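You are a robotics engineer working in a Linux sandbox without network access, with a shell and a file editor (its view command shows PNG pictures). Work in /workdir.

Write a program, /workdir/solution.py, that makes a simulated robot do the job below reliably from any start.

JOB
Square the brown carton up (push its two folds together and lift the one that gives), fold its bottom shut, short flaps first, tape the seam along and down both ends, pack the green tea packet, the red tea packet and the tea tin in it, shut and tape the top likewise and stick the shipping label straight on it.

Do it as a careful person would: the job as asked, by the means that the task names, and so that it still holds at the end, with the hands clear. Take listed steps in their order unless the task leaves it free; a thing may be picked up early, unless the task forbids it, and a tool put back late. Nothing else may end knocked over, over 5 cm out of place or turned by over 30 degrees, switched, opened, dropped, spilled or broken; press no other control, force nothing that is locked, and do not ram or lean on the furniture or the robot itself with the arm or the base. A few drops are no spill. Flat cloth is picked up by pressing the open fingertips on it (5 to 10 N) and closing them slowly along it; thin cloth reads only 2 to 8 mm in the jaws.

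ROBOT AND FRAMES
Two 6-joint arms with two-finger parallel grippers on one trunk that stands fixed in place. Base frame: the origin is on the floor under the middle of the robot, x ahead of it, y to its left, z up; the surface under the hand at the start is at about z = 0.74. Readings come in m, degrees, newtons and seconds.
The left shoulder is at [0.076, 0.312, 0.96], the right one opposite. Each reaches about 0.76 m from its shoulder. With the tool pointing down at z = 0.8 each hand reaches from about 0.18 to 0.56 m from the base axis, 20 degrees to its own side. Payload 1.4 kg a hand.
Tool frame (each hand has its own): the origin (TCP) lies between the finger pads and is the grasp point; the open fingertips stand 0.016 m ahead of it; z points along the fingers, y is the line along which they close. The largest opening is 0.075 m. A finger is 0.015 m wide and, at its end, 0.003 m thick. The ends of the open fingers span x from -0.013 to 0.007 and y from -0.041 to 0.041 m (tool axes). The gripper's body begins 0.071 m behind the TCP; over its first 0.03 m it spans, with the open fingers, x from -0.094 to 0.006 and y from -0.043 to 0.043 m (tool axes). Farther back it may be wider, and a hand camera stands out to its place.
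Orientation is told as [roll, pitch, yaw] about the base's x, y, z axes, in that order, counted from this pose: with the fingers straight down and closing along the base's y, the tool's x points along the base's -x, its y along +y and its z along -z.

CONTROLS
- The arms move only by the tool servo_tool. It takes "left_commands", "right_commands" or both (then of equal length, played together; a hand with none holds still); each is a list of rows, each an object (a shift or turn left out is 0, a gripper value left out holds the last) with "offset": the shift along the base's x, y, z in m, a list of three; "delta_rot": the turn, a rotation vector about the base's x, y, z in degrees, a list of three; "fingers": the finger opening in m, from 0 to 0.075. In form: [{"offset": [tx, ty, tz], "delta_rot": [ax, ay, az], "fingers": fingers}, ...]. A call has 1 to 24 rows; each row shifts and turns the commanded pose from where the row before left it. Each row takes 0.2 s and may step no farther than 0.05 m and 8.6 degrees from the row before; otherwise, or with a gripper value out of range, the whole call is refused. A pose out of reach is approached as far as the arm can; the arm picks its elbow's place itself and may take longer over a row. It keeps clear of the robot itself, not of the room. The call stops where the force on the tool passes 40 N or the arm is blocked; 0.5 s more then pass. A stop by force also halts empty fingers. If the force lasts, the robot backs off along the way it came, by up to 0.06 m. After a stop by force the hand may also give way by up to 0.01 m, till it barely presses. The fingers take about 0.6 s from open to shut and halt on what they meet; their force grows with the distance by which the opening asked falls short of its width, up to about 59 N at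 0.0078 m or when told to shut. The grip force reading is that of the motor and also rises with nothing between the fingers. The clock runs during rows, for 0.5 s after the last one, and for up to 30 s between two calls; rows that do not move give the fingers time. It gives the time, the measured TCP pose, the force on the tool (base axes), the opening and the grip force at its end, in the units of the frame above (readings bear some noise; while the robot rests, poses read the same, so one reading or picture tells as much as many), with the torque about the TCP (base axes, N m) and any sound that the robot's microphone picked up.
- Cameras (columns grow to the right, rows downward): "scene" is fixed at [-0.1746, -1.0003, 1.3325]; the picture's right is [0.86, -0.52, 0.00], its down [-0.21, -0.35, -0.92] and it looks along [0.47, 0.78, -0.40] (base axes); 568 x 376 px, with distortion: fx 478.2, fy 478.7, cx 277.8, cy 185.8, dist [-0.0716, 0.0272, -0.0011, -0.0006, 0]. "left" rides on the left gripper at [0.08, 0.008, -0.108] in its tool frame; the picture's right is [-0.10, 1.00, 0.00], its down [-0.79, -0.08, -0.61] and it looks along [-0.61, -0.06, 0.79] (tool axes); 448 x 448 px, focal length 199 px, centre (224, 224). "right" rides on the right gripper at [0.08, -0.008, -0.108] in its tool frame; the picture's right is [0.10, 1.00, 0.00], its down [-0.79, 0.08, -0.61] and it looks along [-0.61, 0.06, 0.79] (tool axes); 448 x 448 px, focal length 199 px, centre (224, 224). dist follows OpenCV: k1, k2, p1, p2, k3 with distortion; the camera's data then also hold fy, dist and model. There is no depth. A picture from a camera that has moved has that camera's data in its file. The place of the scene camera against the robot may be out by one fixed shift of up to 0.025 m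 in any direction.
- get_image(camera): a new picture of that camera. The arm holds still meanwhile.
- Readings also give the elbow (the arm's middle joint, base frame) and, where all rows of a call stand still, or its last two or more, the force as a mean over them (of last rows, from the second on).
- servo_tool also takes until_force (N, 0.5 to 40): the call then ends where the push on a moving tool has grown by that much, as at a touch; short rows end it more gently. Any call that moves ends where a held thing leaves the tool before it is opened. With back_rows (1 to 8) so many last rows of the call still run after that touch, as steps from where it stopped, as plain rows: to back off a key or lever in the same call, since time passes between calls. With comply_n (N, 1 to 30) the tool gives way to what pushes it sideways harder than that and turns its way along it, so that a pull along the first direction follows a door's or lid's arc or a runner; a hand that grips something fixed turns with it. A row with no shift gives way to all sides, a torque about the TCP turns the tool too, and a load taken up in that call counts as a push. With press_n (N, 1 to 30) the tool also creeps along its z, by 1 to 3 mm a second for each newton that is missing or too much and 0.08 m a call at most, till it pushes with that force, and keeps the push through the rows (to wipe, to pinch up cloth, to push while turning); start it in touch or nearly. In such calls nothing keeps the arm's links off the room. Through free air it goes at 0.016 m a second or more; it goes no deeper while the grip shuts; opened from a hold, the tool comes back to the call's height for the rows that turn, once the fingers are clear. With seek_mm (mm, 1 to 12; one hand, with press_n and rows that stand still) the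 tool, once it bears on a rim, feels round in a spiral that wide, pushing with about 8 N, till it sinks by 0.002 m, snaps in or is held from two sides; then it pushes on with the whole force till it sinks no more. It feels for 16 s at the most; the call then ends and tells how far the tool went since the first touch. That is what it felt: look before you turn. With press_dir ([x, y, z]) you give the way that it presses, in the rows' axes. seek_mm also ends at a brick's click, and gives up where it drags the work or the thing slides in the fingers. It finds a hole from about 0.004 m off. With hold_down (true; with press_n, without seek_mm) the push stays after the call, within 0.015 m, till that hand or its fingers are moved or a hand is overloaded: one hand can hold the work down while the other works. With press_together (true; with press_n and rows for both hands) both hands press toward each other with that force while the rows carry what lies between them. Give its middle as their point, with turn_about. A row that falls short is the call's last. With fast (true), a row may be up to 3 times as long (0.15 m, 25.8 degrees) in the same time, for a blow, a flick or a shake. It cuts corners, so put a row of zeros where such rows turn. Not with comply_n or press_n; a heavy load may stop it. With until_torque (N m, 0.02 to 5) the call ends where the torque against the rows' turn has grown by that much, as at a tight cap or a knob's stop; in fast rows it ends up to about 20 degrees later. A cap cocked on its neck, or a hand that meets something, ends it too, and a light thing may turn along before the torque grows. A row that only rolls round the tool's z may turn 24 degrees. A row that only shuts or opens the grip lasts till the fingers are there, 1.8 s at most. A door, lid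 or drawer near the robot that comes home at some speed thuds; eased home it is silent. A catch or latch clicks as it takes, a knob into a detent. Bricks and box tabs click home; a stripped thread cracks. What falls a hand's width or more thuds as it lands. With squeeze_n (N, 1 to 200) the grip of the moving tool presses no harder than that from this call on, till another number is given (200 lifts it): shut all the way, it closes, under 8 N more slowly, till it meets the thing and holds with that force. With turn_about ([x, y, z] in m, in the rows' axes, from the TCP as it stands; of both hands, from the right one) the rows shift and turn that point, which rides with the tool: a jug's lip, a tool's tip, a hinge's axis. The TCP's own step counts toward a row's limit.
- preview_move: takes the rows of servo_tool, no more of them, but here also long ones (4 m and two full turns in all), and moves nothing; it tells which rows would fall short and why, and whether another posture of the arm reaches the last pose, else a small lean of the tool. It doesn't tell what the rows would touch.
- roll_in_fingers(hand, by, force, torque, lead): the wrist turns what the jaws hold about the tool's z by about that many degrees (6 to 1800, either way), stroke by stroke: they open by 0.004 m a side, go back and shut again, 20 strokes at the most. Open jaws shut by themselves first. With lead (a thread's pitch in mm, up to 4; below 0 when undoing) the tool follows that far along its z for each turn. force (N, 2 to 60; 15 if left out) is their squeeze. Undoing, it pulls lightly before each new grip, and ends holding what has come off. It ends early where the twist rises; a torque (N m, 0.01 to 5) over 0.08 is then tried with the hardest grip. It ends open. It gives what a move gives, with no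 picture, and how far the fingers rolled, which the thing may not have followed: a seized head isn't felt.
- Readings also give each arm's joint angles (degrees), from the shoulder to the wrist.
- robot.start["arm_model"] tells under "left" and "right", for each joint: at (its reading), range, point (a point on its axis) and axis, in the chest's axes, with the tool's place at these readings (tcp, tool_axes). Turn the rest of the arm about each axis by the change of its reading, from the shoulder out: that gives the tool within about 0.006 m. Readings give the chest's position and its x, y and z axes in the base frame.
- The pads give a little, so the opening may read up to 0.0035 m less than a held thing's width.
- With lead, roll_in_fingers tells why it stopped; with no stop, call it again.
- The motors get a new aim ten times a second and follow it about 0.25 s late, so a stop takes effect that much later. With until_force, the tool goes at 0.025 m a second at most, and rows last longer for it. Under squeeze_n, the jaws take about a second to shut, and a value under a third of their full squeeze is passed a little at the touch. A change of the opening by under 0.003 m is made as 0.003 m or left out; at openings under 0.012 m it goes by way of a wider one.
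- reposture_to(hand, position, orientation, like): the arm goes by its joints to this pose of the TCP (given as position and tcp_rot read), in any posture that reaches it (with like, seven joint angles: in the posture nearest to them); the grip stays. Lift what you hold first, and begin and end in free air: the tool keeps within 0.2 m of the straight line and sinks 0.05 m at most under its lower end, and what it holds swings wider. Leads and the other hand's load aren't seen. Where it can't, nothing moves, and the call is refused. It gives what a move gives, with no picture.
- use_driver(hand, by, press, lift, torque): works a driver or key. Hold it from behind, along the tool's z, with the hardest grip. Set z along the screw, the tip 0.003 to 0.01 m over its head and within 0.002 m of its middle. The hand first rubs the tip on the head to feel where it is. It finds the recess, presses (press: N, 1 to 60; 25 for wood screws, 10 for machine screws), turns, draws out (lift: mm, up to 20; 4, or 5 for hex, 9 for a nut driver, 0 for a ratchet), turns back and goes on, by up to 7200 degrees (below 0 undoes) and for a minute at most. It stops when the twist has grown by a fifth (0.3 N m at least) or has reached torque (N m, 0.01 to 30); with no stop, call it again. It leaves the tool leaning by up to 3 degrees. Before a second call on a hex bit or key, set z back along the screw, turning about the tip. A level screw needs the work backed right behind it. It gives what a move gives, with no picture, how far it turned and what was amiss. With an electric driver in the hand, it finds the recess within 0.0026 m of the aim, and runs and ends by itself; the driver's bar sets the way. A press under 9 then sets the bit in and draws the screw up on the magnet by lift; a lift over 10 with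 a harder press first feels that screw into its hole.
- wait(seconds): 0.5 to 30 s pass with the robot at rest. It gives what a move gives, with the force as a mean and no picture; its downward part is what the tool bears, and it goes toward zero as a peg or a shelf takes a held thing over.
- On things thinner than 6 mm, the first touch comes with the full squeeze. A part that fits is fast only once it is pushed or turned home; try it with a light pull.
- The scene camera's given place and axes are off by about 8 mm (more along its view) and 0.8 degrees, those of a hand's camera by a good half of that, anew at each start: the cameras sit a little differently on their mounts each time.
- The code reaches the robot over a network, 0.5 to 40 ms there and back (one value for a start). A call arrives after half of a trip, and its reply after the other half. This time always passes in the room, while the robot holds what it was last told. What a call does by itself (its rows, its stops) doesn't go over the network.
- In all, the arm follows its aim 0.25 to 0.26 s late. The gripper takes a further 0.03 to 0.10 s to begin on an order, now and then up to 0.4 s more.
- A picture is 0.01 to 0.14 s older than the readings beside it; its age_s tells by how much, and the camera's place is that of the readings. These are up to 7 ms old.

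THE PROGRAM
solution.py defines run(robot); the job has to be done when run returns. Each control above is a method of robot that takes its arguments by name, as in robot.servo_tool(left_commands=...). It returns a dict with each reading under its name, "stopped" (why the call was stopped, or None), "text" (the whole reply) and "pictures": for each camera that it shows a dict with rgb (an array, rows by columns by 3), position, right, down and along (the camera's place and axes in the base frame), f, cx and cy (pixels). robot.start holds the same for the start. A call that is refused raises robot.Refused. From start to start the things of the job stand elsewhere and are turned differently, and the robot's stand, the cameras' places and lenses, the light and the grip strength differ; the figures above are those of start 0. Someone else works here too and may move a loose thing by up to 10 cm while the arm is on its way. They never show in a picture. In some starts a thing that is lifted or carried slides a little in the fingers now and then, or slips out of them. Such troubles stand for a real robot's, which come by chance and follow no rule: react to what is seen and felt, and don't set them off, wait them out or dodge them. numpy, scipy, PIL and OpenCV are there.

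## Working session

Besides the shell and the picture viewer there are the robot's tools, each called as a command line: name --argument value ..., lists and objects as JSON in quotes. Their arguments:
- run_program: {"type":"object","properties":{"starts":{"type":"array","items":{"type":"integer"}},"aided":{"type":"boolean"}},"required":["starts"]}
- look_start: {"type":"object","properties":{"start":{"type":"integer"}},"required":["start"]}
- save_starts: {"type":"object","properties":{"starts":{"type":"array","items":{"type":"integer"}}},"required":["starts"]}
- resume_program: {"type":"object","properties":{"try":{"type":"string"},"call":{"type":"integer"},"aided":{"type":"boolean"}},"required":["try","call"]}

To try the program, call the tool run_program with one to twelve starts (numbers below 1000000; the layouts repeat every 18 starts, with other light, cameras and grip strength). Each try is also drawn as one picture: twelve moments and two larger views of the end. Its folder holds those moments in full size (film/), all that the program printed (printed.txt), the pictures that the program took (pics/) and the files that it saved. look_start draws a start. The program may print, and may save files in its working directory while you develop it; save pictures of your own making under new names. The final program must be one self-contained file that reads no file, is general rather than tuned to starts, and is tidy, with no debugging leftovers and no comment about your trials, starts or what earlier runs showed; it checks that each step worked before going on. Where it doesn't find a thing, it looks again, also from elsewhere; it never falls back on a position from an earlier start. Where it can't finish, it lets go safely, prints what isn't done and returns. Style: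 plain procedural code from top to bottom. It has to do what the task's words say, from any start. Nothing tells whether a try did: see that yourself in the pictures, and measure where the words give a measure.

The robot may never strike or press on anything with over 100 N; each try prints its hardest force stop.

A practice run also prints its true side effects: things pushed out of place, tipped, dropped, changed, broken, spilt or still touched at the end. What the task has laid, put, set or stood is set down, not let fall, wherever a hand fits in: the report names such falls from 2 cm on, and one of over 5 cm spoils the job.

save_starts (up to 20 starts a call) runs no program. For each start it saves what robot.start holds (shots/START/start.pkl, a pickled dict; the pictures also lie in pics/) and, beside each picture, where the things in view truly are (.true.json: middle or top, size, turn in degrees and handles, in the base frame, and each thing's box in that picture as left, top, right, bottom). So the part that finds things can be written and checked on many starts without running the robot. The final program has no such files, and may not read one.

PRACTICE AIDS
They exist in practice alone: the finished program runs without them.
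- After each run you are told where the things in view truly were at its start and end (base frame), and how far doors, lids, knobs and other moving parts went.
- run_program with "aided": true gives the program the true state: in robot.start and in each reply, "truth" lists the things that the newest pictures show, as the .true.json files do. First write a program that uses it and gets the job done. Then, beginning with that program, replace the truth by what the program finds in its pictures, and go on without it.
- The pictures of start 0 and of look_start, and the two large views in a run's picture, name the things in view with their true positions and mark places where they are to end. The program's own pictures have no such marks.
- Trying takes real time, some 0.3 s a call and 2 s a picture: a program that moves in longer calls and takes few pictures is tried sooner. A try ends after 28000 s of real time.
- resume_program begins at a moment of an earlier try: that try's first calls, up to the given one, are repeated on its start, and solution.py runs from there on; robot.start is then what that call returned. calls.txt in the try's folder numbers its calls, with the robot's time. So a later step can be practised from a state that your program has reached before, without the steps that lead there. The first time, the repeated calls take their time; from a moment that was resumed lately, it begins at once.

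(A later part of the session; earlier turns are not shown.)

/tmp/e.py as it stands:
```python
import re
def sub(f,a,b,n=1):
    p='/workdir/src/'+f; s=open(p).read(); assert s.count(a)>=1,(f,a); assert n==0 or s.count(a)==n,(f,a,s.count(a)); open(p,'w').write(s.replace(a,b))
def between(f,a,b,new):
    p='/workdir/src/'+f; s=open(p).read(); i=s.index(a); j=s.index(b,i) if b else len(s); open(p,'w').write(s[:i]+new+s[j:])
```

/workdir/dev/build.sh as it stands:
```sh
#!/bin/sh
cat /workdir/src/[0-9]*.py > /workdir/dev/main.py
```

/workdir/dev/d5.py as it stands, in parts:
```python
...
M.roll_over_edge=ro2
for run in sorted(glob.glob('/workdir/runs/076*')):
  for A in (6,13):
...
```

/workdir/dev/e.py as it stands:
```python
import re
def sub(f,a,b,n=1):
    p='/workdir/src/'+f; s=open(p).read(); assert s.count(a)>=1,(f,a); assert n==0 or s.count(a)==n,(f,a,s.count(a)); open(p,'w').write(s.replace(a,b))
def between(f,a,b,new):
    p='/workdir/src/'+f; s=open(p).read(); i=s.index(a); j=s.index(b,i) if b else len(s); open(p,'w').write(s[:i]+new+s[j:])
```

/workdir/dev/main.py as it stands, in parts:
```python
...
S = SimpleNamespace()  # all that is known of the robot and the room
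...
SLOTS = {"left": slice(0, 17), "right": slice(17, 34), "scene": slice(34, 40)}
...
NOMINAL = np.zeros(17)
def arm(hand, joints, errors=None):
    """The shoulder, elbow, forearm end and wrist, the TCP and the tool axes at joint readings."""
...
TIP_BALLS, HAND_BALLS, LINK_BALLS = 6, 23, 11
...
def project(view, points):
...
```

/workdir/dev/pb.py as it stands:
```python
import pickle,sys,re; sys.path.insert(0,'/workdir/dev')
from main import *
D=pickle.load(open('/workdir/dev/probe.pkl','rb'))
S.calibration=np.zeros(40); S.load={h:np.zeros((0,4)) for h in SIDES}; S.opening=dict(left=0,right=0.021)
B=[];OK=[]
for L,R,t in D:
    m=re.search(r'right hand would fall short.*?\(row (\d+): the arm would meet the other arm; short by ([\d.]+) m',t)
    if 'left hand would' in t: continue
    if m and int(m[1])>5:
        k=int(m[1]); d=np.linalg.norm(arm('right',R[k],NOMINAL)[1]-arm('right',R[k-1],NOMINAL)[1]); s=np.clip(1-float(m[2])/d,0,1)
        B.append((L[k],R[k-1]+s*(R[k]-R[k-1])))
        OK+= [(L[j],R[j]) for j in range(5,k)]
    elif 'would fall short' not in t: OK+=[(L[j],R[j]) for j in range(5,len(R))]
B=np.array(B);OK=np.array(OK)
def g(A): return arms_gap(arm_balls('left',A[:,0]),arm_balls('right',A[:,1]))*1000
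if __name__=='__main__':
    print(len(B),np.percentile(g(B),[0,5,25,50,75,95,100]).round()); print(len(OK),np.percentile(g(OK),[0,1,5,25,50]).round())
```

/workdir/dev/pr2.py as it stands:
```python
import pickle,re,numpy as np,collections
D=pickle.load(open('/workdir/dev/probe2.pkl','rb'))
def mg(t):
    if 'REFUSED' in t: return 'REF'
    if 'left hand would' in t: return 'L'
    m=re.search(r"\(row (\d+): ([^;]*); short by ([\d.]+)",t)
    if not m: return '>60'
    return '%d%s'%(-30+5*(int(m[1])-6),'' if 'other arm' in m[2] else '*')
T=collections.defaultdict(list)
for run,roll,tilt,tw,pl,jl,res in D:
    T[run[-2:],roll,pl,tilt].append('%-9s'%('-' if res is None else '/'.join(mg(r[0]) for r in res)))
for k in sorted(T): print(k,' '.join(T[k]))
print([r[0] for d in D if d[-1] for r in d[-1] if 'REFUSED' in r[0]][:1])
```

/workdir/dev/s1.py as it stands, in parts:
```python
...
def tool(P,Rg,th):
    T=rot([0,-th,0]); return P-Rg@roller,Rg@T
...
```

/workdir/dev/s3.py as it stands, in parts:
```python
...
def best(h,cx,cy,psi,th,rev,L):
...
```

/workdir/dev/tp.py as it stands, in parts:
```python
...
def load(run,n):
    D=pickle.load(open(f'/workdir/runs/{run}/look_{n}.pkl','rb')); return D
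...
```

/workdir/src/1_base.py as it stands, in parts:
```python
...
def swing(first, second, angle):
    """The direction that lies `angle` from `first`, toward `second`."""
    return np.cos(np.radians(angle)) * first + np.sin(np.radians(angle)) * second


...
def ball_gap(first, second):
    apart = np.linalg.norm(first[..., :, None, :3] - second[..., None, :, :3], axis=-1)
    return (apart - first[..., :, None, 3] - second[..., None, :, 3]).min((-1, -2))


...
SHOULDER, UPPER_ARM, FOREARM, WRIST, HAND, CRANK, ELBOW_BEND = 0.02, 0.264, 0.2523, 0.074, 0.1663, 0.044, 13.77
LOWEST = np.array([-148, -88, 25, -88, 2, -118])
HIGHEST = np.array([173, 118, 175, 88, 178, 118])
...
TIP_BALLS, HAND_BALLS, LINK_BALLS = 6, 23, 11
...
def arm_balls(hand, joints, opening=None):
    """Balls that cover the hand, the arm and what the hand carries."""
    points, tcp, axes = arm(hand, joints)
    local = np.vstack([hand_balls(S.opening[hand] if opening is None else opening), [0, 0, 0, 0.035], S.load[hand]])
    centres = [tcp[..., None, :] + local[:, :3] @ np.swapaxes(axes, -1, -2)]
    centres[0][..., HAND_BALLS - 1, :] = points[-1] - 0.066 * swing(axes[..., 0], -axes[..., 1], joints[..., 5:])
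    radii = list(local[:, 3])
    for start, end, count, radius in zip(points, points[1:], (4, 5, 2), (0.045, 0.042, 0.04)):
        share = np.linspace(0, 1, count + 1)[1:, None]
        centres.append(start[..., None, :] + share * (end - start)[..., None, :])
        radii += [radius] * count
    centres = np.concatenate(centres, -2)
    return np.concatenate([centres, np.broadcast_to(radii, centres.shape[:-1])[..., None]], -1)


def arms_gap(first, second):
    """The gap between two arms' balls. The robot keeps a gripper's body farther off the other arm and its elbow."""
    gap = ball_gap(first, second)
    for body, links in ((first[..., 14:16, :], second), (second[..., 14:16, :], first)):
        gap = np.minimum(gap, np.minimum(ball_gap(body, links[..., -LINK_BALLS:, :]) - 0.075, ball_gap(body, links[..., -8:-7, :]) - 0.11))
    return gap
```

```bash
cd /workdir; python dev/pr2.py | grep -v -- "-         -         -         -         -"; python - <<'EOF'
import pickle,numpy as np
D=pickle.load(open('/workdir/dev/probe2.pkl','rb'))
for d in D[:40:2]: print(d[:5],d[5].round(), d[6] and d[6][0][2][11].round())
print([r[0] for d in D if d[-1] for r in d[-1] if 'short' in r[0]][:3])
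EOF
```

```text
('74', 180, 0.03, 60) -         -         -         -         >60/>60  
('74', 180, 0.06, 44) -         -         -         -         10/-40   
('74', 180, 0.06, 52) -         -         -         -         30/>60   
('74', 180, 0.06, 60) -         -         -         >60/>60   >60/>60  
('74', 360, 0.03, 52) -         -         -         -         >60/-35  
('74', 360, 0.03, 60) -         -         -         -         >60/>60  
('74', 360, 0.06, 44) -         -         -         -         >60/-40  
('74', 360, 0.06, 52) -         -         -         >60/-35   >60/-35  
('74', 360, 0.06, 60) -         -         -         >60/>60   >60/>60  
('83', 180, 0.03, 60) -         -         -         -         >60/>60  
('83', 180, 0.06, 52) -         -         -         -         >60/>60  
('83', 180, 0.06, 60) -         -         -         -         >60/>60  
('83', 360, 0.03, 60) -         -         -         -         >60/>60  
('83', 360, 0.06, 44) -         -         -         -         >60/-40  
('83', 360, 0.06, 52) -         -         -         -         >60/-35  
('83', 360, 0.06, 60) -         -         -         >60/>60   >60/>60  
('87', 180, 0.03, 60) -         -         -         -         >60/>60  
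('87', 180, 0.06, 52) -         -         -         -         >60/>60  
('87', 180, 0.06, 60) -         -         -         -         >60/>60  
('87', 360, 0.03, 52) -         -         -         -         >60/-40  
('87', 360, 0.03, 60) -         -         -         -         >60/>60  
('87', 360, 0.06, 52) -         -         -         -         >60/-35  
('87', 360, 0.06, 60) -         -         -         >60/>60   >60/>60  
[]
('076_start83', 180, 36, 101, 0.06) [-41.  74.  14.  97.  54.  27.] None
('076_start83', 180, 36, 111, 0.06) [-41.  73.  14.  91.  54.  16.] None
('076_start83', 180, 36, 121, 0.06) [-40.  72.  14.  84.  55.   4.] None
('076_start83', 180, 36, 131, 0.06) [-40.  72.  14.  79.  57.  -8.] None
('076_start83', 180, 36, 141, 0.06) [-40.  71.  14.  73.  61. -19.] None
('076_start83', 180, 44, 101, 0.06) [-39.  75.  14.  98.  46.  31.] None
('076_start83', 180, 44, 111, 0.06) [-39.  74.  14.  90.  46.  18.] None
('076_start83', 180, 44, 121, 0.06) [-38.  74.  14.  82.  47.   5.] None
('076_start83', 180, 44, 131, 0.06) [-38.  73.  14.  74.  50.  -8.] None
('076_start83', 180, 44, 141, 0.06) [-38.  73.  14.  67.  54. -20.] None
('076_start83', 180, 52, 101, 0.06) [-38.  77.  14. 101.  39.  35.] None
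('076_start83', 180, 52, 111, 0.06) [-37.  76.  14.  90.  38.  20.] None
('076_start83', 180, 52, 121, 0.06) [-36.  75.  14.  79.  39.   5.] None
('076_start83', 180, 52, 131, 0.06) [-36.  75.  14.  69.  42. -10.] None
('076_start83', 180, 52, 141, 0.06) [-37.  62.  39.  46.  47. -23.] [ 76.  -7. 130.  -8.  30. -35.]
('076_start83', 180, 60, 101, 0.06) [-36.  79.  14. 105.  32.  41.] None
('076_start83', 180, 60, 111, 0.06) [-35.  78.  14.  91.  30.  23.] None
('076_start83', 180, 60, 121, 0.06) [-35.  77.  14.  76.  31.   4.] None
('076_start83', 180, 60, 131, 0.06) [-35.  77.  14.  61.  34. -13.] None
('076_start83', 180, 60, 141, 0.06) [-35.  56.  55.  29.  40. -27.] [ 76.  -7. 130.  -8.  30. -35.]
['right hand would fall short: row 4, 5, 6, 7, 8, 9, 10, 11, 12, 13, 14, 15, 16, 17, 18, 19, 20, 21, 22, 23 (row 4: the arm would meet the other arm; short by 0.022 m and 2.0 degrees; another posture of the arm reaches the last pose)', 'right hand would fall short: row 5, 6, 7, 8, 9, 10, 11, 12, 13, 14, 15, 16, 17, 18, 19, 20, 21, 22, 23 (row 5: the arm would meet the other arm; short by 0.228 m and 31.0 degrees; another posture of the arm reaches the last pose)', 'right hand would fall short: row 14, 15, 16, 17, 18, 19, 20, 21, 22, 23 (row 14: the arm would meet the other arm; short by 0.004 m and 0.0 degrees; another posture of the arm reaches the last pose)']
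```

```bash
cd /workdir; python - <<'EOF'
import sys; sys.path.insert(0,'/workdir/dev')
from ov import *
D=load('076_start83',372); v=D['views'][0]
a,b=arm_balls('left',v.arms['left'][0],0),arm_balls('right',v.arms['right'][0],0.021)
n=HAND_BALLS
print('load gap',ball_gap(a,b[n:-11])*1000,'plain',ball_gap(a,b[:n])*1000, [ (ball_gap(b[14:16],a[-11:])-0.075)*1000,(ball_gap(b[14:16],a[-8:-7])-0.11)*1000])
ims=[]
for w in D['views']:
    im=cv2.resize(w.rgb[:,:,::-1],None,fx=2,fy=2,interpolation=cv2.INTER_CUBIC)
    if w.camera=='scene':
        for bb,c in ((a,(0,255,0)),(b,(0,0,255))):
            for ball,p in zip(bb,project(w,bb[:,:3])):
                d=(ball[:3]-w.eye)@w.axes[:,2]; cv2.circle(im,(int(p[0]*2),int(p[1]*2)),int(2*w.lens['f']*ball[3]/d),c,1)
    ims.append(im)
top=ims[0]; side=np.vstack([cv2.resize(i,(580,376)) for i in ims[1:]])
cv2.imwrite('pics/a.png',np.hstack([top,side]))
EOF
```

```text
load gap 35.13773000114369 plain 58.71474074715217 [np.float64(30.36268491086934), np.float64(6.797686530018943)]
```

View /workdir/pics/a.png

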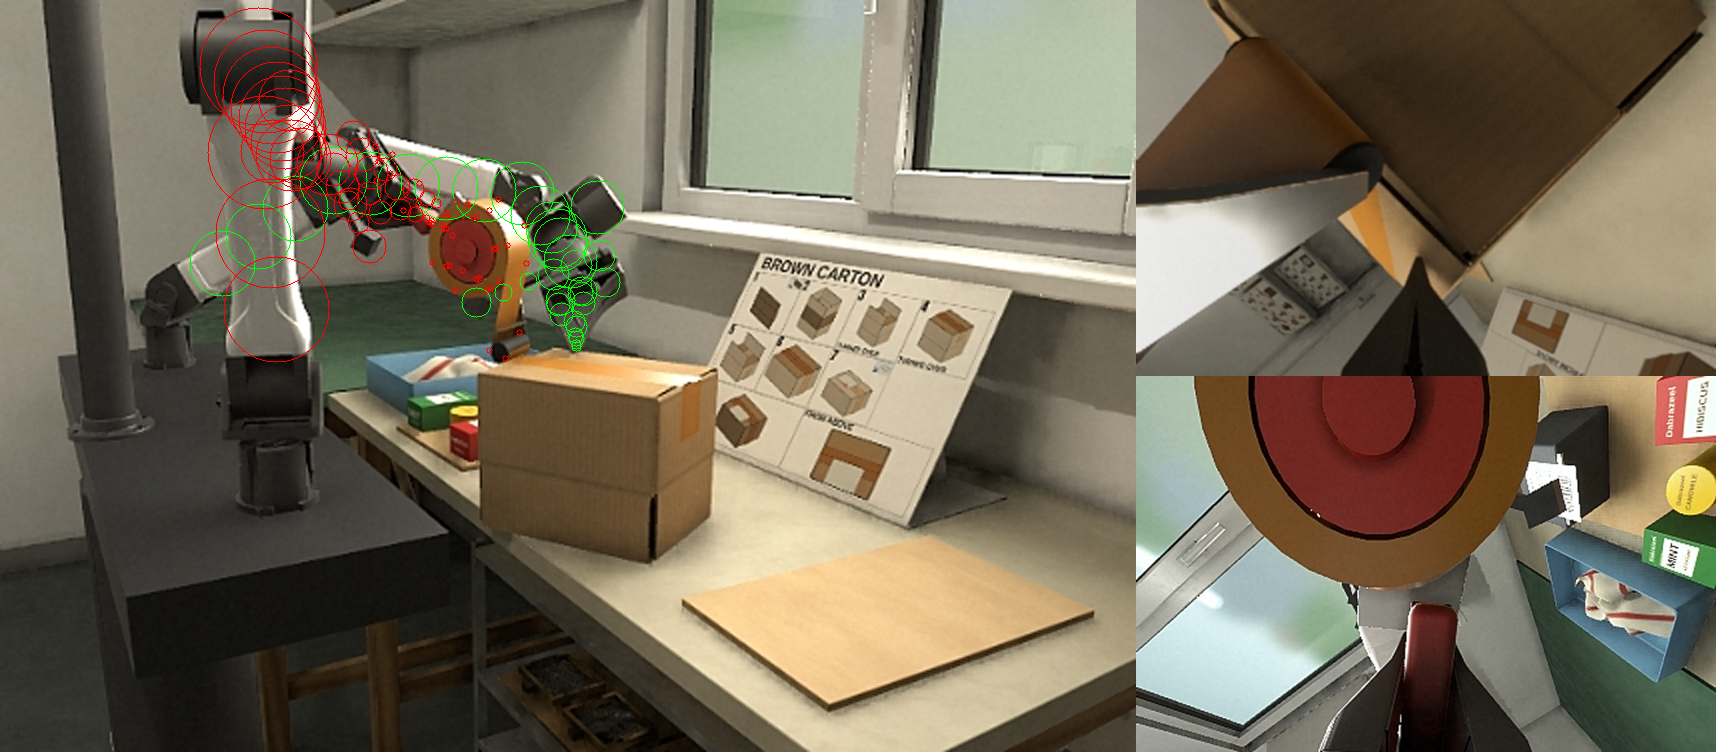

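```bash
cd /workdir; cat > dev/pb3.py <<'EOF'
from pb import *
from scipy.optimize import least_squares
def segd(a,b,c,d):
    t=np.linspace(0,1,21)[:,None,None]; P=a+t*(b-a); u=d-c
    s=np.clip(((P-c)*u).sum(-1)/np.maximum((u*u).sum(-1),1e-12),0,1); return np.linalg.norm(P-c-s[...,None]*u,axis=-1).min(0)
OK=OK[g(OK)<60]
A=np.concatenate([B,OK]); n=len(B)
K={h:arm(h,A[:,i],NOMINAL) for i,h in enumerate(('left','right'))}
N={h:swing(Z,swing(X,Y,A[:,i,:1]),A[:,i,1:2]+A[:,i,2:3]-90) for i,h in enumerate(('left','right'))}
def caps(h,x):
    p,t,ax=K[h]; e=p[1]+x[11]*N[h]
    return [(p[0],p[1],x[0]),(e,p[2],x[1]),(p[1],e,x[2]),(p[3],t+ax@[x[4],0,x[5]],x[3]),(t+ax@[x[7],0,x[8]],t+ax@[x[9],0,x[10]],x[6])]
def gap(x):
    return np.array([segd(a,b,c,d)-r-s for a,b,r in caps('left',x) for c,d,s in caps('right',x)])
def res(x):
    g=gap(x).min(0)*1000; return np.r_[g[:n],np.minimum(g[n:],0)]
rnd=np.random.default_rng(0); best=[]
for it in range(6):
    x0=np.array([.05,.05,.05,.06,-.04,-.08,.03,0,0,-.03,-.07,.06])+rnd.normal(size=12)*0.01
    r=least_squares(res,x0,loss='soft_l1',f_scale=2,x_scale=0.01,max_nfev=25); best.append((r.cost,r.x)); print(round(r.cost),(r.x*1000).round(),np.percentile(res(r.x)[:n],[0,5,25,50,75,95,100]).round(),res(r.x)[n:].min().round(),{(k//5,k%5):int(c) for k,c in enumerate(np.bincount(gap(r.x)[:,:n].argmin(0),minlength=25)) if c},flush=True)
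EOF
cd dev; timeout 500 python pb3.py
```

```text
2885 [ 37.  56.  74.  68. -34. -87. -53.  -6. -65. -43. -76.  80.] [-22. -12.  -5.   2.  14.  37.  40.] -15.0 {(0, 3): 28, (1, 3): 42, (2, 3): 56, (3, 3): 2}
2898 [ 20.  45.  52.  64. -56. -75.  43.  49. -58. -16. -77. 102.] [-29. -13.  -4.   2.  14.  39.  43.] -13.0 {(0, 3): 31, (1, 3): 58, (2, 3): 37, (3, 3): 2}
2898 [ 21.  45.  53.  64. -56. -75.  15.   7. -21. -25. -68. 102.] [-29. -13.  -4.   2.  13.  39.  43.] -13.0 {(0, 3): 31, (1, 3): 58, (2, 3): 37, (3, 3): 2}
2901 [ 61.  86.  93.  23. -56. -75. -37. 100. 104. -33. -55. 103.] [-29. -14.  -5.   3.  13.  39.  43.] -13.0 {(0, 3): 29, (1, 3): 60, (2, 1): 2, (2, 3): 37}
2901 [  61.   86.   93.   23.  -56.  -74.  -83. -101.  -21.  -23.  -82.  104.] [-29. -14.  -5.   3.  13.  39.  43.] -13.0 {(0, 3): 29, (1, 3): 60, (2, 1): 2, (2, 3): 37}
2871 [ 44.  70.  76.  62. -21. -87.  35.  35. -39. -62. -73. 105.] [-30. -14.  -4.   2.  13.  40.  43.] -14.0 {(0, 3): 4, (0, 4): 27, (1, 3): 7, (1, 4): 54, (2, 3): 3, (2, 4): 33}
```

```bash
cd /workdir; python - <<'EOF'
import sys; sys.path.insert(0,'/workdir/dev')
from ov import *
D=load('076_start83',372); v=D['views'][0]
ql,qr=v.arms['left'][0],v.arms['right'][0]
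b=arm_balls('right',qr,0.021); n=HAND_BALLS
def tube(h,q):
    p,t,ax=arm(h,q); qq=q+S.calibration[SLOTS[h]][:6]
    N=swing(Z,swing(X,Y,qq[0]),qq[1]+qq[2]-90); e=p[1]+0.06*N
    return np.c_[np.vstack([np.linspace(e,p[2],7)]),np.full(7,0.035)]
a=tube('left',ql)
d=(np.linalg.norm(a[:,None,:3]-b[None,:,:3],axis=2)-a[:,None,3]-b[None,:,3])*1000
print('hand',d[:,:n].min(1).round(),d[:,:n].argmin(1)); print('load',d[:,n:-11].min(1).round(), (S.load['right'][d[:,n:-11].argmin(1)][:,:3]-S.tool['right'][0])@S.tool['right'][1])
ims=[]
for w in D['views'][::2]:
    im=cv2.resize(w.rgb[:,:,::-1],None,fx=2,fy=2,interpolation=cv2.INTER_CUBIC)
    for bb,c in ((a,(0,255,0)),(tube('right',qr),(0,0,255))):
        for ball,p in zip(bb,project(w,bb[:,:3])):
            d=(ball[:3]-w.eye)@w.axes[:,2]
            if d>0.03: cv2.circle(im,(int(p[0]*2),int(p[1]*2)),int(2*w.lens['f']*ball[3]/d),c,1)
    ims.append(im)
cv2.imwrite('pics/a.png',np.hstack([ims[0][:580,:700],ims[1]]))
EOF
sed -n 12,30p src/2_things.py
```

```text
hand [ 81.  76.  84.  78.  73.  80. 100.] [11 11 11  3  0  0  0]
load [63. 40. 35. 49. 63. 81. 89.] [[-0.2918  0.027  -0.0225]
 [-0.2918  0.027  -0.0225]
 [-0.2918  0.027  -0.0225]
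 [-0.281   0.0477 -0.0227]
 [-0.2293  0.0464 -0.0235]
 [-0.1777  0.0451 -0.0243]
 [-0.1632  0.0726 -0.0276]]


def disc(x, y, low, high, radius, colour):
    return Solid(np.array([x, y, (low + high) / 2]), EYE, (radius, radius, (high - low) / 2), colour, True)


SHAPES = {
    "green tea packet": [box((-0.0475, -0.026, 0), (0.0475, 0.026, 0.04), "green")],
    "red tea packet": [box((-0.0475, -0.026, 0), (0.0475, 0.026, 0.04), "red")],
    "tea tin": [disc(0, 0, 0, 0.041, 0.025, "yellow")],
    "feeder": [box((-0.023, -0.059, 0), (0.084, 0.059, 0.0735), "black"), box((-0.057, -0.038, 0.0735), (0.057, 0.038, 0.0755), "white")],
    "label": [box((-0.057, -0.038, -0.0005), (0.057, 0.038, 0.0005), "white")],
    "tea board": [box((-0.165, -0.11, 0), (0.165, 0.11, 0.008), "card")],
    "gun board": [box((-0.165, -0.1, 0), (0.165, 0.1, 0.008), "card")],
    "tape gun": [box((-0.29, 0.0255, -0.019), (-0.166, 0.0465, 0.0155), "red"),  # the handle; the roller is the origin
                 disc(-0.1055, 0.0608, -0.022, 0.0245, 0.0536, "tape"),
                 disc(-0.1055, 0.0608, 0.021, 0.0259, 0.0368, "red"),
                 disc(0, 0, -0.024, 0.025, 0.012, None)],
}
```

View /workdir/pics/a.png

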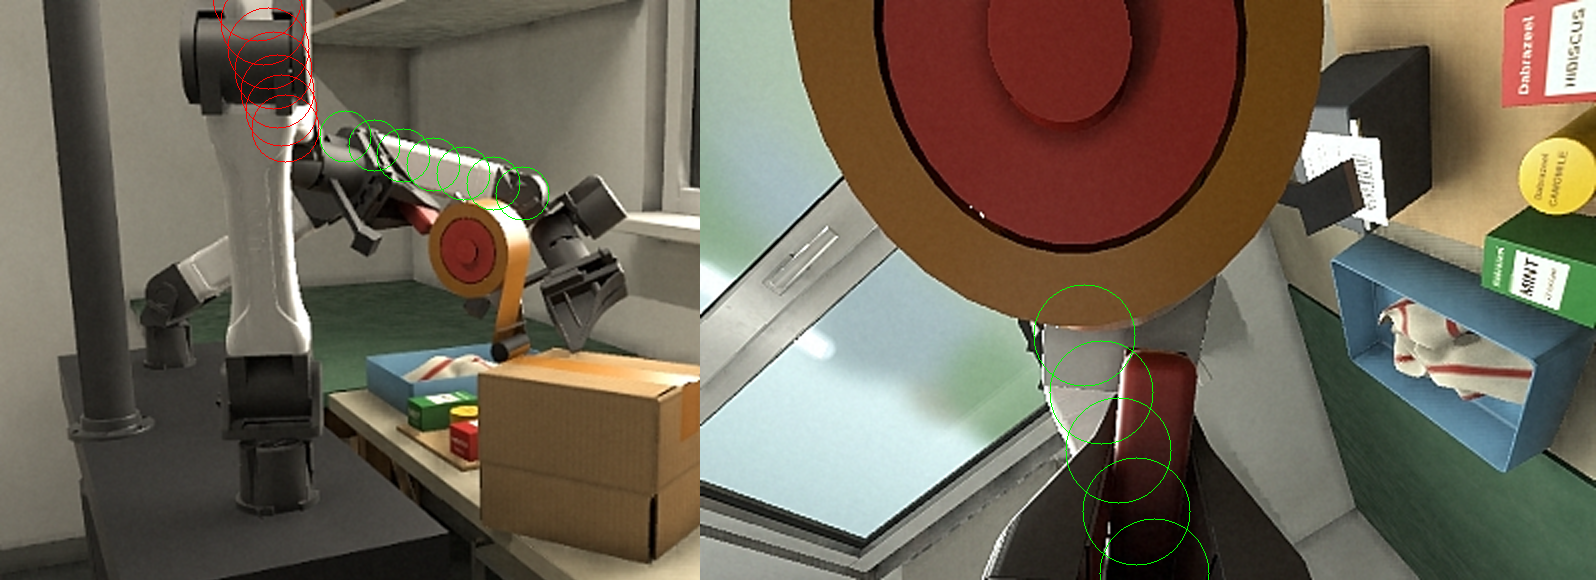

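```bash
cd /workdir; grep -n "LINK_BALLS" src/*.py | cut -c1-150; python - <<'EOF'
import sys; sys.path.insert(0,'/workdir/dev')
from e import *
sub('1_base.py','''    for start, end, count, radius in zip(points, points[1:], (4, 5, 2), (0.045, 0.042, 0.04)):
''','''    points.insert(2, points[1] + FOREARM_OFFSET * swing(Z, swing(X, Y, joints[..., :1]), joints[..., 1:2] + joints[..., 2:3] - 90))
    for start, end, count, radius in zip(points, points[1:], (4, 1, 5, 2), (0.045, 0.045, 0.04, 0.04)):
''')
sub('1_base.py','''LOWEST =''','''FOREARM_OFFSET = 0.06  # how far the forearm passes by the elbow
LOWEST =''')
EOF
sed -i 's/LINK_BALLS = \(.*\)11/LINK_BALLS = \112/; s/links\[..., -8:-7, :\]/links[..., -9:-8, :]/' src/1_base.py; grep -n "LINK_BALLS =" src/1_base.py; sh dev/build.sh; cat > dev/pb5.py <<'EOF'
from pb import *
def parts(A):
    a,b=arm_balls('left',A[:,0]),arm_balls('right',A[:,1])
    return np.array([ball_gap(a,b),ball_gap(b[:,14:16],a[:,-12:-8]),ball_gap(b[:,14:16],a[:,-9:-8]),ball_gap(b[:,14:16],a[:,-8:])])*1000
pb,po=parts(B),parts(OK); res=[]
import itertools
for m in itertools.product((0,10,20),range(50,100,10),range(60,130,10),range(50,110,10)):
    m=np.array(m)[:,None]; gb,go=(pb-m).min(0),(po-m).min(0)
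    res.append((np.percentile(gb,95)-np.percentile(gb,10),m.ravel(),np.percentile(gb,[0,10,50,90,95,100]).round()))
for r in sorted(res,key=lambda r:r[0])[:6]: print(r)
print(np.percentile(g(B),[0,10,50,90,95,100]).round())
EOF
cd dev; python pb5.py
```

```text
src/1_base.py:189:TIP_BALLS, HAND_BALLS, LINK_BALLS = 6, 23, 11
src/1_base.py:221:        gap = np.minimum(gap, np.minimum(ball_gap(body, links[..., -LINK_BALLS:, :]) - 0.075, ball_gap(body, links[..., -8:-7, :]) -
src/3_vision.py:59:        balls = np.vstack([balls[:HAND_BALLS], balls[-LINK_BALLS:], [np.r_[FEET[hand] - k * Z, 0.05] for k in (-0.03, 0.02, 0.08)]]
src/4_motion.py:193:    plinth = clearance(balls[..., :-LINK_BALLS, :], ROBOT_BODY[:1]).min(-1)
src/4_motion.py:288:                    gap = np.minimum(gap, clearance(balls[hand, k][:, -LINK_BALLS:], cartons[k] + solids[:-1]).min(1) - 0.01)
190:TIP_BALLS, HAND_BALLS, LINK_BALLS = 6, 23, 12
(np.float64(34.80456542134395), array([  0,  50, 100,  70]), array([-30., -13.,  -2.,  18.,  22.,  30.]))
(np.float64(34.80456542134395), array([  0,  60, 100,  70]), array([-30., -13.,  -4.,  18.,  22.,  30.]))
(np.float64(34.80456542134395), array([  0,  60, 110,  80]), array([-40., -23., -10.,   8.,  12.,  20.]))
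(np.float64(34.80456542134395), array([  0,  70, 110,  80]), array([-40., -23., -14.,   8.,  12.,  20.]))
(np.float64(34.80456542134395), array([  0,  70, 120,  90]), array([-50., -33., -20.,  -2.,   2.,  10.]))
(np.float64(34.80456542134395), array([  0,  80, 120,  90]), array([-50., -33., -24.,  -2.,   2.,  10.]))
[-40. -24. -13.   8.  12.  20.]
```

```bash
cd /workdir; python - <<'EOF'
import sys; sys.path.insert(0,'/workdir/dev')
from e import *
sub('1_base.py','.min((-1, -2))','.min((-1, -2), initial=1)')
between('1_base.py','def arms_gap',None,'''def arms_gap(first, second):
    """The gap between two arms' balls. The robot keeps a gripper's body and its load farther off the other arm."""
    gap = ball_gap(first, second)
    for balls, links in ((first, second[..., -LINK_BALLS:, :]), (second, first[..., -LINK_BALLS:, :])):
        body, load = balls[..., 14:16, :], balls[..., HAND_BALLS:-LINK_BALLS, :]
        gap = np.min([gap, ball_gap(body, links) - 0.075, ball_gap(body, links[..., 3:4, :]) - 0.11, ball_gap(load, links) - LOAD_ROOM], 0)
    return gap

LOAD_ROOM = float(__import__("os").environ.get("LR", 0))

''')
EOF
sed -i 's/-11:\]/-LINK_BALLS:]/g' dev/dry.py; sh dev/build.sh
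python - <<'EOF'
import re
s=open('/workdir/dev/d5.py').read()
s=re.sub(r"    return 'gap.*\n","    return 'gap %.0f load %.0f body %.0f elb %.0f'%(1000*arms_gap(a,b),1000*ball_gap(b[n:-12],a[-12:]),1000*ball_gap(b[14:16],a[-12:])-75,1000*ball_gap(b[14:16],a[-9:-8])-110)+' L%s R%s'%(ql.round(),qr.round())\n",s)
s=s.replace("glob.glob('/workdir/runs/076*'))","glob.glob('/workdir/runs/076*'))[::2]").replace("[::2]","[1::2]")
open('/workdir/dev/d5.py','w').write(s)
EOF
(LR=0 python dev/d5.py > /tmp/o1 2>&1 & LR=0.05 python dev/d5.py > /tmp/o2 2>&1; wait); cat /tmp/o1 /tmp/o2 | sed 's/spot.*s sim [0-9]*s//; s/\. */ /g' | cut -c1-180
```

```text
gap 7 load 32 body 41 elb 7 L[-36 55 52 31 44 -22 ] R[ 71 -10 124 -3 37 -30 ]
4  carry:c21{11r:sp5(j4)} take:c10{4r:tape g-6(b6)} grip:r[sp19 room-3 arm140] gap 38 load 40 body 44 elb 44 L[-39 65 44 9 49 -33 ] R[ 58 -17 135 -8 46 -44 ]
9  gap 6 load 35 body 41 elb 6 L[-35 58 48 40 41 -23 ] R[ 76 -9 128 -1 29 -37 ]
9  gap 16 load 47 body 51 elb 16 L[-35 64 53 31 40 -21 ] R[ 76 -2 139 -19 29 -36 ]
11  gap 6 load 36 body 41 elb 6 L[-36 56 49 34 44 -21 ] R[ 74 -9 127 -5 32 -34 ]
13  gap 19 load 49 body 54 elb 19 L[-36 54 56 39 35 -18 ] R[ 84 -10 126 8 23 -28 ]
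15  gap 9 load 39 body 44 elb 9 L[-37 57 48 36 43 -16 ] R[ 76 -9 128 -4 31 -35 ]
15  gap 12 load 40 body 47 elb 12 L[-36 69 43 35 36 -13 ] R[ 76 -2 139 -23 31 -35 ]
17  gap 6 load 39 body 41 elb 6 L[-35 56 51 38 41 -16 ] R[ 78 -7 124 -1 27 -35 ]
17  gap 12 load 37 body 47 elb 12 L[-34 67 47 35 35 -13 ] R[ 78 -0 136 -20 27 -35 ]
gap -18 load 32 body 41 elb 7 L[-36 55 52 31 44 -22 ] R[ 71 -10 124 -3 37 -30 ]
4  carry:c21{11r:sp5(j4)} take:c10{4r:tape g-6(b6)} grip:r[sp19 room-3 arm140] tape_seam:c5{} gap 30 load 80 body 66 elb 54 L[-36 77 37 -10 33 -70 ] R[ 58 -17 135 -8 46 -44 ]
9  tape_seam:c3{} roll_tape:r[sp28 room77 arm-2] gap -3 load 47 body 58 elb 23 L[-33 53 71 5 31 -53 ] R[ 76 -9 128 -1 29 -37 ] roll_over_edge:r[sp27 room74 arm-1]
9  gap 3 load 53 body 58 elb 23 L[-33 65 62 13 30 -41 ] R[ 76 -2 139 -19 29 -36 ]
11  roll_tape:r[sp31 room77 arm1] gap -0 load 50 body 53 elb 18 L[-33 58 62 6 26 -50 ] R[ 74 -9 127 -5 32 -34 ]
13  gap 3 load 53 body 58 elb 23 L[-37 51 62 34 37 -23 ] R[ 84 -10 126 8 23 -28 ]
15  roll_tape:r[sp30 room72 arm0] gap -1 load 49 body 59 elb 24 L[-35 53 67 11 35 -35 ] R[ 76 -9 128 -4 31 -35 ]
15  gap 2 load 52 body 60 elb 25 L[-35 64 59 15 32 -27 ] R[ 76 -2 139 -23 31 -35 ]
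17  roll_tape:r[sp25 room70 arm0] gap -1 load 49 body 58 elb 23 L[-33 50 73 7 33 -40 ] R[ 78 -7 124 -1 27 -35 ]
17  gap 5 load 55 body 63 elb 28 L[-33 62 68 6 30 -37 ] R[ 78 -0 136 -20 27 -35 ]
```

```bash
cd /workdir; wc -l src/*.py; cat src/1_base.py
```

```text
   228 src/1_base.py
   111 src/2_things.py
   319 src/3_vision.py
   349 src/4_motion.py
   215 src/5_survey.py
   193 src/6_square.py
   218 src/7_fold.py
   261 src/8a_tape.py
   196 src/8b_pack.py
    40 src/9_run.py
  2130 total
"""Sets a flat carton up, tapes its bottom, packs the tea, tapes its top and labels it.

Lengths are in m, angles in degrees, forces in N, places in the base frame. The things are
found by fitting their edges to the pictures, and the same fit calibrates the arms and the
cameras. The carton's own axes are `along` (its length, to the left), `across` (its width,
away from the robot) and up.
"""
import re
from collections import namedtuple
from functools import lru_cache
from types import SimpleNamespace

import cv2
import numpy as np
from scipy.ndimage import binary_fill_holes
from scipy.spatial.transform import Rotation

X, Y, Z = EYE = np.eye(3)
TABLE = 0.74
SIDES = {"left": 1, "right": -1}
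OTHER = {"left": "right", "right": "left"}
OPEN = 0.075

S = SimpleNamespace()  # all that is known of the robot and the room

Solid = namedtuple("Solid", "centre axes half colour round", defaults=(None, False))
Aim = namedtuple("Aim", "point axes force opening", defaults=(0 * Z, None))


class Trouble(Exception):
    """A step did not work."""


# ---------------------------------------------------------------- geometry

def unit(vector):
    return vector / np.linalg.norm(vector, axis=-1, keepdims=True)


def turn(vector):
    """The matrices of rotation vectors."""
    vector = np.radians(vector)
    angle = np.linalg.norm(vector, axis=-1)[..., None, None] / np.pi
    skew = np.cross(EYE, vector[..., None, :])
    return EYE + np.sinc(angle) * skew + np.sinc(angle / 2) ** 2 / 2 * skew @ skew


def turn_between(start, end):
    """The rotation vectors that take one set of axes to another."""
    return Rotation.from_matrix(end @ np.swapaxes(start, -1, -2)).as_rotvec(degrees=True)


def apply(axes, vector):
    return (axes @ np.asarray(vector)[..., None])[..., 0]


def swing(first, second, angle):
    """The direction that lies `angle` from `first`, toward `second`."""
    return np.cos(np.radians(angle)) * first + np.sin(np.radians(angle)) * second


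def heading(vector):
    return np.degrees(np.arctan2(vector[..., 1], vector[..., 0]))


def wrap(angle, period=360):
    return (angle + period / 2) % period - period / 2


def pointing(tilt, toward, roll):
    """Tool axes whose fingers lean from straight down toward a heading."""
    return turn(np.multiply.outer(toward, Z)) @ turn(np.multiply.outer(180 - tilt, Y)) @ turn(np.multiply.outer(roll, Z))


def leaning(along, sideways, ahead, twist):
    """Tool axes that point down and close along a direction, then lean toward it, lean ahead and twist."""
    return turn((heading(along) - 90 + twist) * Z) @ turn((180 - ahead) * Y) @ turn(-sideways * X)


def box(low, high, colour=None):
    low, high = np.array(low, float), np.array(high, float)
    return Solid((low + high) / 2, EYE, tuple((high - low) / 2), colour)


def corners(solids):
    signs = np.array([(x, y, z) for x in (-1, 1) for y in (-1, 1) for z in (-1, 1)])
    return np.vstack([s.centre + (signs * s.half) @ s.axes.T for s in solids])


def clearance(balls, solids):
    """How far each ball (x, y, z, radius) is from the nearest solid."""
    least = np.full(balls.shape[:-1], 1.0)
    for s in solids:
        beyond = np.abs((balls[..., :3] - s.centre) @ s.axes) - s.half
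        if s.round:
            beyond[..., 0] = np.linalg.norm(beyond[..., :2] + s.half[0], axis=-1) - s.half[0]
            beyond[..., 1] = -1
        least = np.minimum(least, np.linalg.norm(np.maximum(beyond, 0), axis=-1) + np.minimum(beyond.max(-1), 0))
    return least - balls[..., 3]


def ball_gap(first, second):
    apart = np.linalg.norm(first[..., :, None, :3] - second[..., None, :, :3], axis=-1)
    return (apart - first[..., :, None, 3] - second[..., None, :, 3]).min((-1, -2), initial=1)


# ---------------------------------------------------------------- the arms

FEET = {"left": np.array([0.06, 0.3, 0.96]), "right": np.array([0.06, -0.3, 0.96])}
SHOULDER, UPPER_ARM, FOREARM, WRIST, HAND, CRANK, ELBOW_BEND = 0.02, 0.264, 0.2523, 0.074, 0.1663, 0.044, 13.77
FOREARM_OFFSET = 0.06  # how far the forearm passes by the elbow
LOWEST = np.array([-148, -88, 25, -88, 2, -118])
HIGHEST = np.array([173, 118, 175, 88, 178, 118])
STIFFNESS = np.array([300, 330, 200, 20, 13, 9])  # N m per radian
FRICTION_LAG = np.array([0.05, 0.15, 0.15, 0.6, 0.7, 0.7])
FINGERTIP = np.array([-0.002, 0, 0.016])

# The calibration holds for each arm the errors of its joints (6), of its foot's place (3) and
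# lean (2) and of its camera's place (3) and turn (3); then those of the scene camera (3 + 3).
SLOTS = {"left": slice(0, 17), "right": slice(17, 34), "scene": slice(34, 40)}
ARM_DOUBT = [1, 1.2, 1.2, 2.5, 2.5, 2.5] + [0.004] * 3 + [0.4] * 2 + [0.006] * 3 + [0.3] * 3
CALIBRATION_DOUBT = np.array(ARM_DOUBT * 2 + [0.012] * 3 + [0.6] * 3)
NOMINAL = np.zeros(17)


def arm(hand, joints, errors=None):
    """The shoulder, elbow, forearm end and wrist, the TCP and the tool axes at joint readings."""
    errors = S.calibration[SLOTS[hand]] if errors is None else errors
    yaw, lift, elbow, pitch, side, roll = np.moveaxis(joints + errors[:6], -1, 0)[..., None]
    lean = turn([errors[9], errors[10], 0])
    out, left, up = swing(X, Y, yaw) @ lean.T, swing(Y, -X, yaw) @ lean.T, lean[:, 2]
    pitch = lift + elbow + pitch
    points = [FEET[hand] + errors[6:9] + SHOULDER * out]
    for length, angle in ((UPPER_ARM, lift), (FOREARM, lift + elbow - ELBOW_BEND), (WRIST, pitch)):
        points.append(points[-1] + length * swing(up, out, angle))
    x, y, z = swing(out, -up, pitch), swing(swing(up, out, pitch), left, side), swing(-left, swing(up, out, pitch), side)
    x, y = swing(x, y, roll), swing(y, -x, roll)
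    return points, points[-1] + HAND * z + CRANK * x, np.stack([x, y, z], -1)


def solve(hand, tcp, axes, errors=None):
    """The joint readings for tool poses, and the degrees left to the nearest joint limit."""
    errors = S.calibration[SLOTS[hand]] if errors is None else errors
    lean = turn([errors[9], errors[10], 0])
    x, z = axes[..., 0] @ lean, axes[..., 2] @ lean
    wrist = (tcp - FEET[hand] - errors[6:9]) @ lean - HAND * z - CRANK * x
    yaw = heading(wrist)
    out, left = swing(X, Y, yaw[..., None]), swing(Y, -X, yaw[..., None])
    pitch = np.arctan2((z * out).sum(-1), z[..., 2]) % (2 * np.pi)
    reach = (wrist * out).sum(-1) - SHOULDER - WRIST * np.sin(pitch)
    rise = wrist[..., 2] - WRIST * np.cos(pitch)
    stretch = (reach ** 2 + rise ** 2 - UPPER_ARM ** 2 - FOREARM ** 2) / (2 * UPPER_ARM * FOREARM)
    bend = np.arccos(np.clip(stretch, -1, 1))
    lift = np.degrees(np.arctan2(reach, rise) - np.arctan2(FOREARM * np.sin(bend), UPPER_ARM + FOREARM * np.cos(bend)))
    elbow, pitch = np.degrees(bend) + ELBOW_BEND, np.degrees(pitch)
    unrolled = swing(out, -Z, pitch[..., None])
    roll = np.degrees(np.arctan2((np.cross(unrolled, x) * z).sum(-1), (unrolled * x).sum(-1)))
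    side = np.degrees(np.arccos(np.clip(-(z * left).sum(-1), -1, 1)))
    joints = np.stack([yaw, lift, elbow, pitch - lift - elbow, side, roll], -1) - errors[:6]
    spare = np.minimum(joints - LOWEST, HIGHEST - joints).min(-1) - 100 * np.maximum(stretch - 1, 0)
    return joints, spare


def tool_at(hand, joints):
    """The working point and axes: those of the fingertips, or of what the hand carries."""
    _, tcp, axes = arm(hand, joints)
    point, frame = S.tool[hand]
    return tcp + axes @ point, axes @ frame


def joints_for(hand, points, axes):
    point, frame = S.tool[hand]
    return solve(hand, points - axes @ frame.T @ point, axes @ frame.T)


def reading(hand):
    axes = Rotation.from_euler("xyz", S.reply[hand + "_tcp_rot"], degrees=True).as_matrix() * [-1, 1, -1]
    return np.array(S.reply[hand + "_position"]), axes


def read_joints(hand):
    return solve(hand, *reading(hand), NOMINAL)[0]


def where(hand):
    return tool_at(hand, read_joints(hand))


# An arm's balls: first the fingers' ends, then the rest of the hand with the wrist's motor, its load, and last the links.
TIP_BALLS, HAND_BALLS, LINK_BALLS = 6, 23, 12


def hand_balls(opening):
    finger = [(-0.002, 0.002, 0.010, 0.006), (-0.006, 0.003, -0.003, 0.010), (-0.013, 0.005, -0.022, 0.014),
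              (-0.004, 0.009, -0.052, 0.015), (-0.035, 0.009, -0.055, 0.015)]
    balls = [(x, side * (opening / 2 + y), z, radius) for x, y, z, radius in finger for side in (-1, 1)]
    balls += [(x, y, -0.087, 0.02) for x in (-0.075, -0.044, -0.013) for y in (-0.025, 0.025)]
    balls += [(-0.044, 0, z, 0.035) for z in (-0.12, -0.155, -0.19)]
    balls += [(x, 0, -0.115, radius) for x, radius in ((0.015, 0.012), (0.05, 0.012), (0.086, 0.019))]
    return np.array(balls)


def arm_balls(hand, joints, opening=None):
    """Balls that cover the hand, the arm and what the hand carries."""
    points, tcp, axes = arm(hand, joints)
    local = np.vstack([hand_balls(S.opening[hand] if opening is None else opening), [0, 0, 0, 0.035], S.load[hand]])
    centres = [tcp[..., None, :] + local[:, :3] @ np.swapaxes(axes, -1, -2)]
    centres[0][..., HAND_BALLS - 1, :] = points[-1] - 0.066 * swing(axes[..., 0], -axes[..., 1], joints[..., 5:])
    radii = list(local[:, 3])
    points.insert(2, points[1] + FOREARM_OFFSET * swing(Z, swing(X, Y, joints[..., :1]), joints[..., 1:2] + joints[..., 2:3] - 90))
    for start, end, count, radius in zip(points, points[1:], (4, 1, 5, 2), (0.045, 0.045, 0.04, 0.04)):
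        share = np.linspace(0, 1, count + 1)[1:, None]
        centres.append(start[..., None, :] + share * (end - start)[..., None, :])
        radii += [radius] * count
    centres = np.concatenate(centres, -2)
    return np.concatenate([centres, np.broadcast_to(radii, centres.shape[:-1])[..., None]], -1)


def arms_gap(first, second):
    """The gap between two arms' balls. The robot keeps a gripper's body and its load farther off the other arm."""
    gap = ball_gap(first, second)
    for balls, links in ((first, second[..., -LINK_BALLS:, :]), (second, first[..., -LINK_BALLS:, :])):
        body, load = balls[..., 14:16, :], balls[..., HAND_BALLS:-LINK_BALLS, :]
        gap = np.min([gap, ball_gap(body, links) - 0.075, ball_gap(body, links[..., 3:4, :]) - 0.11, ball_gap(load, links) - LOAD_ROOM], 0)
    return gap

LOAD_ROOM = float(__import__("os").environ.get("LR", 0))
```

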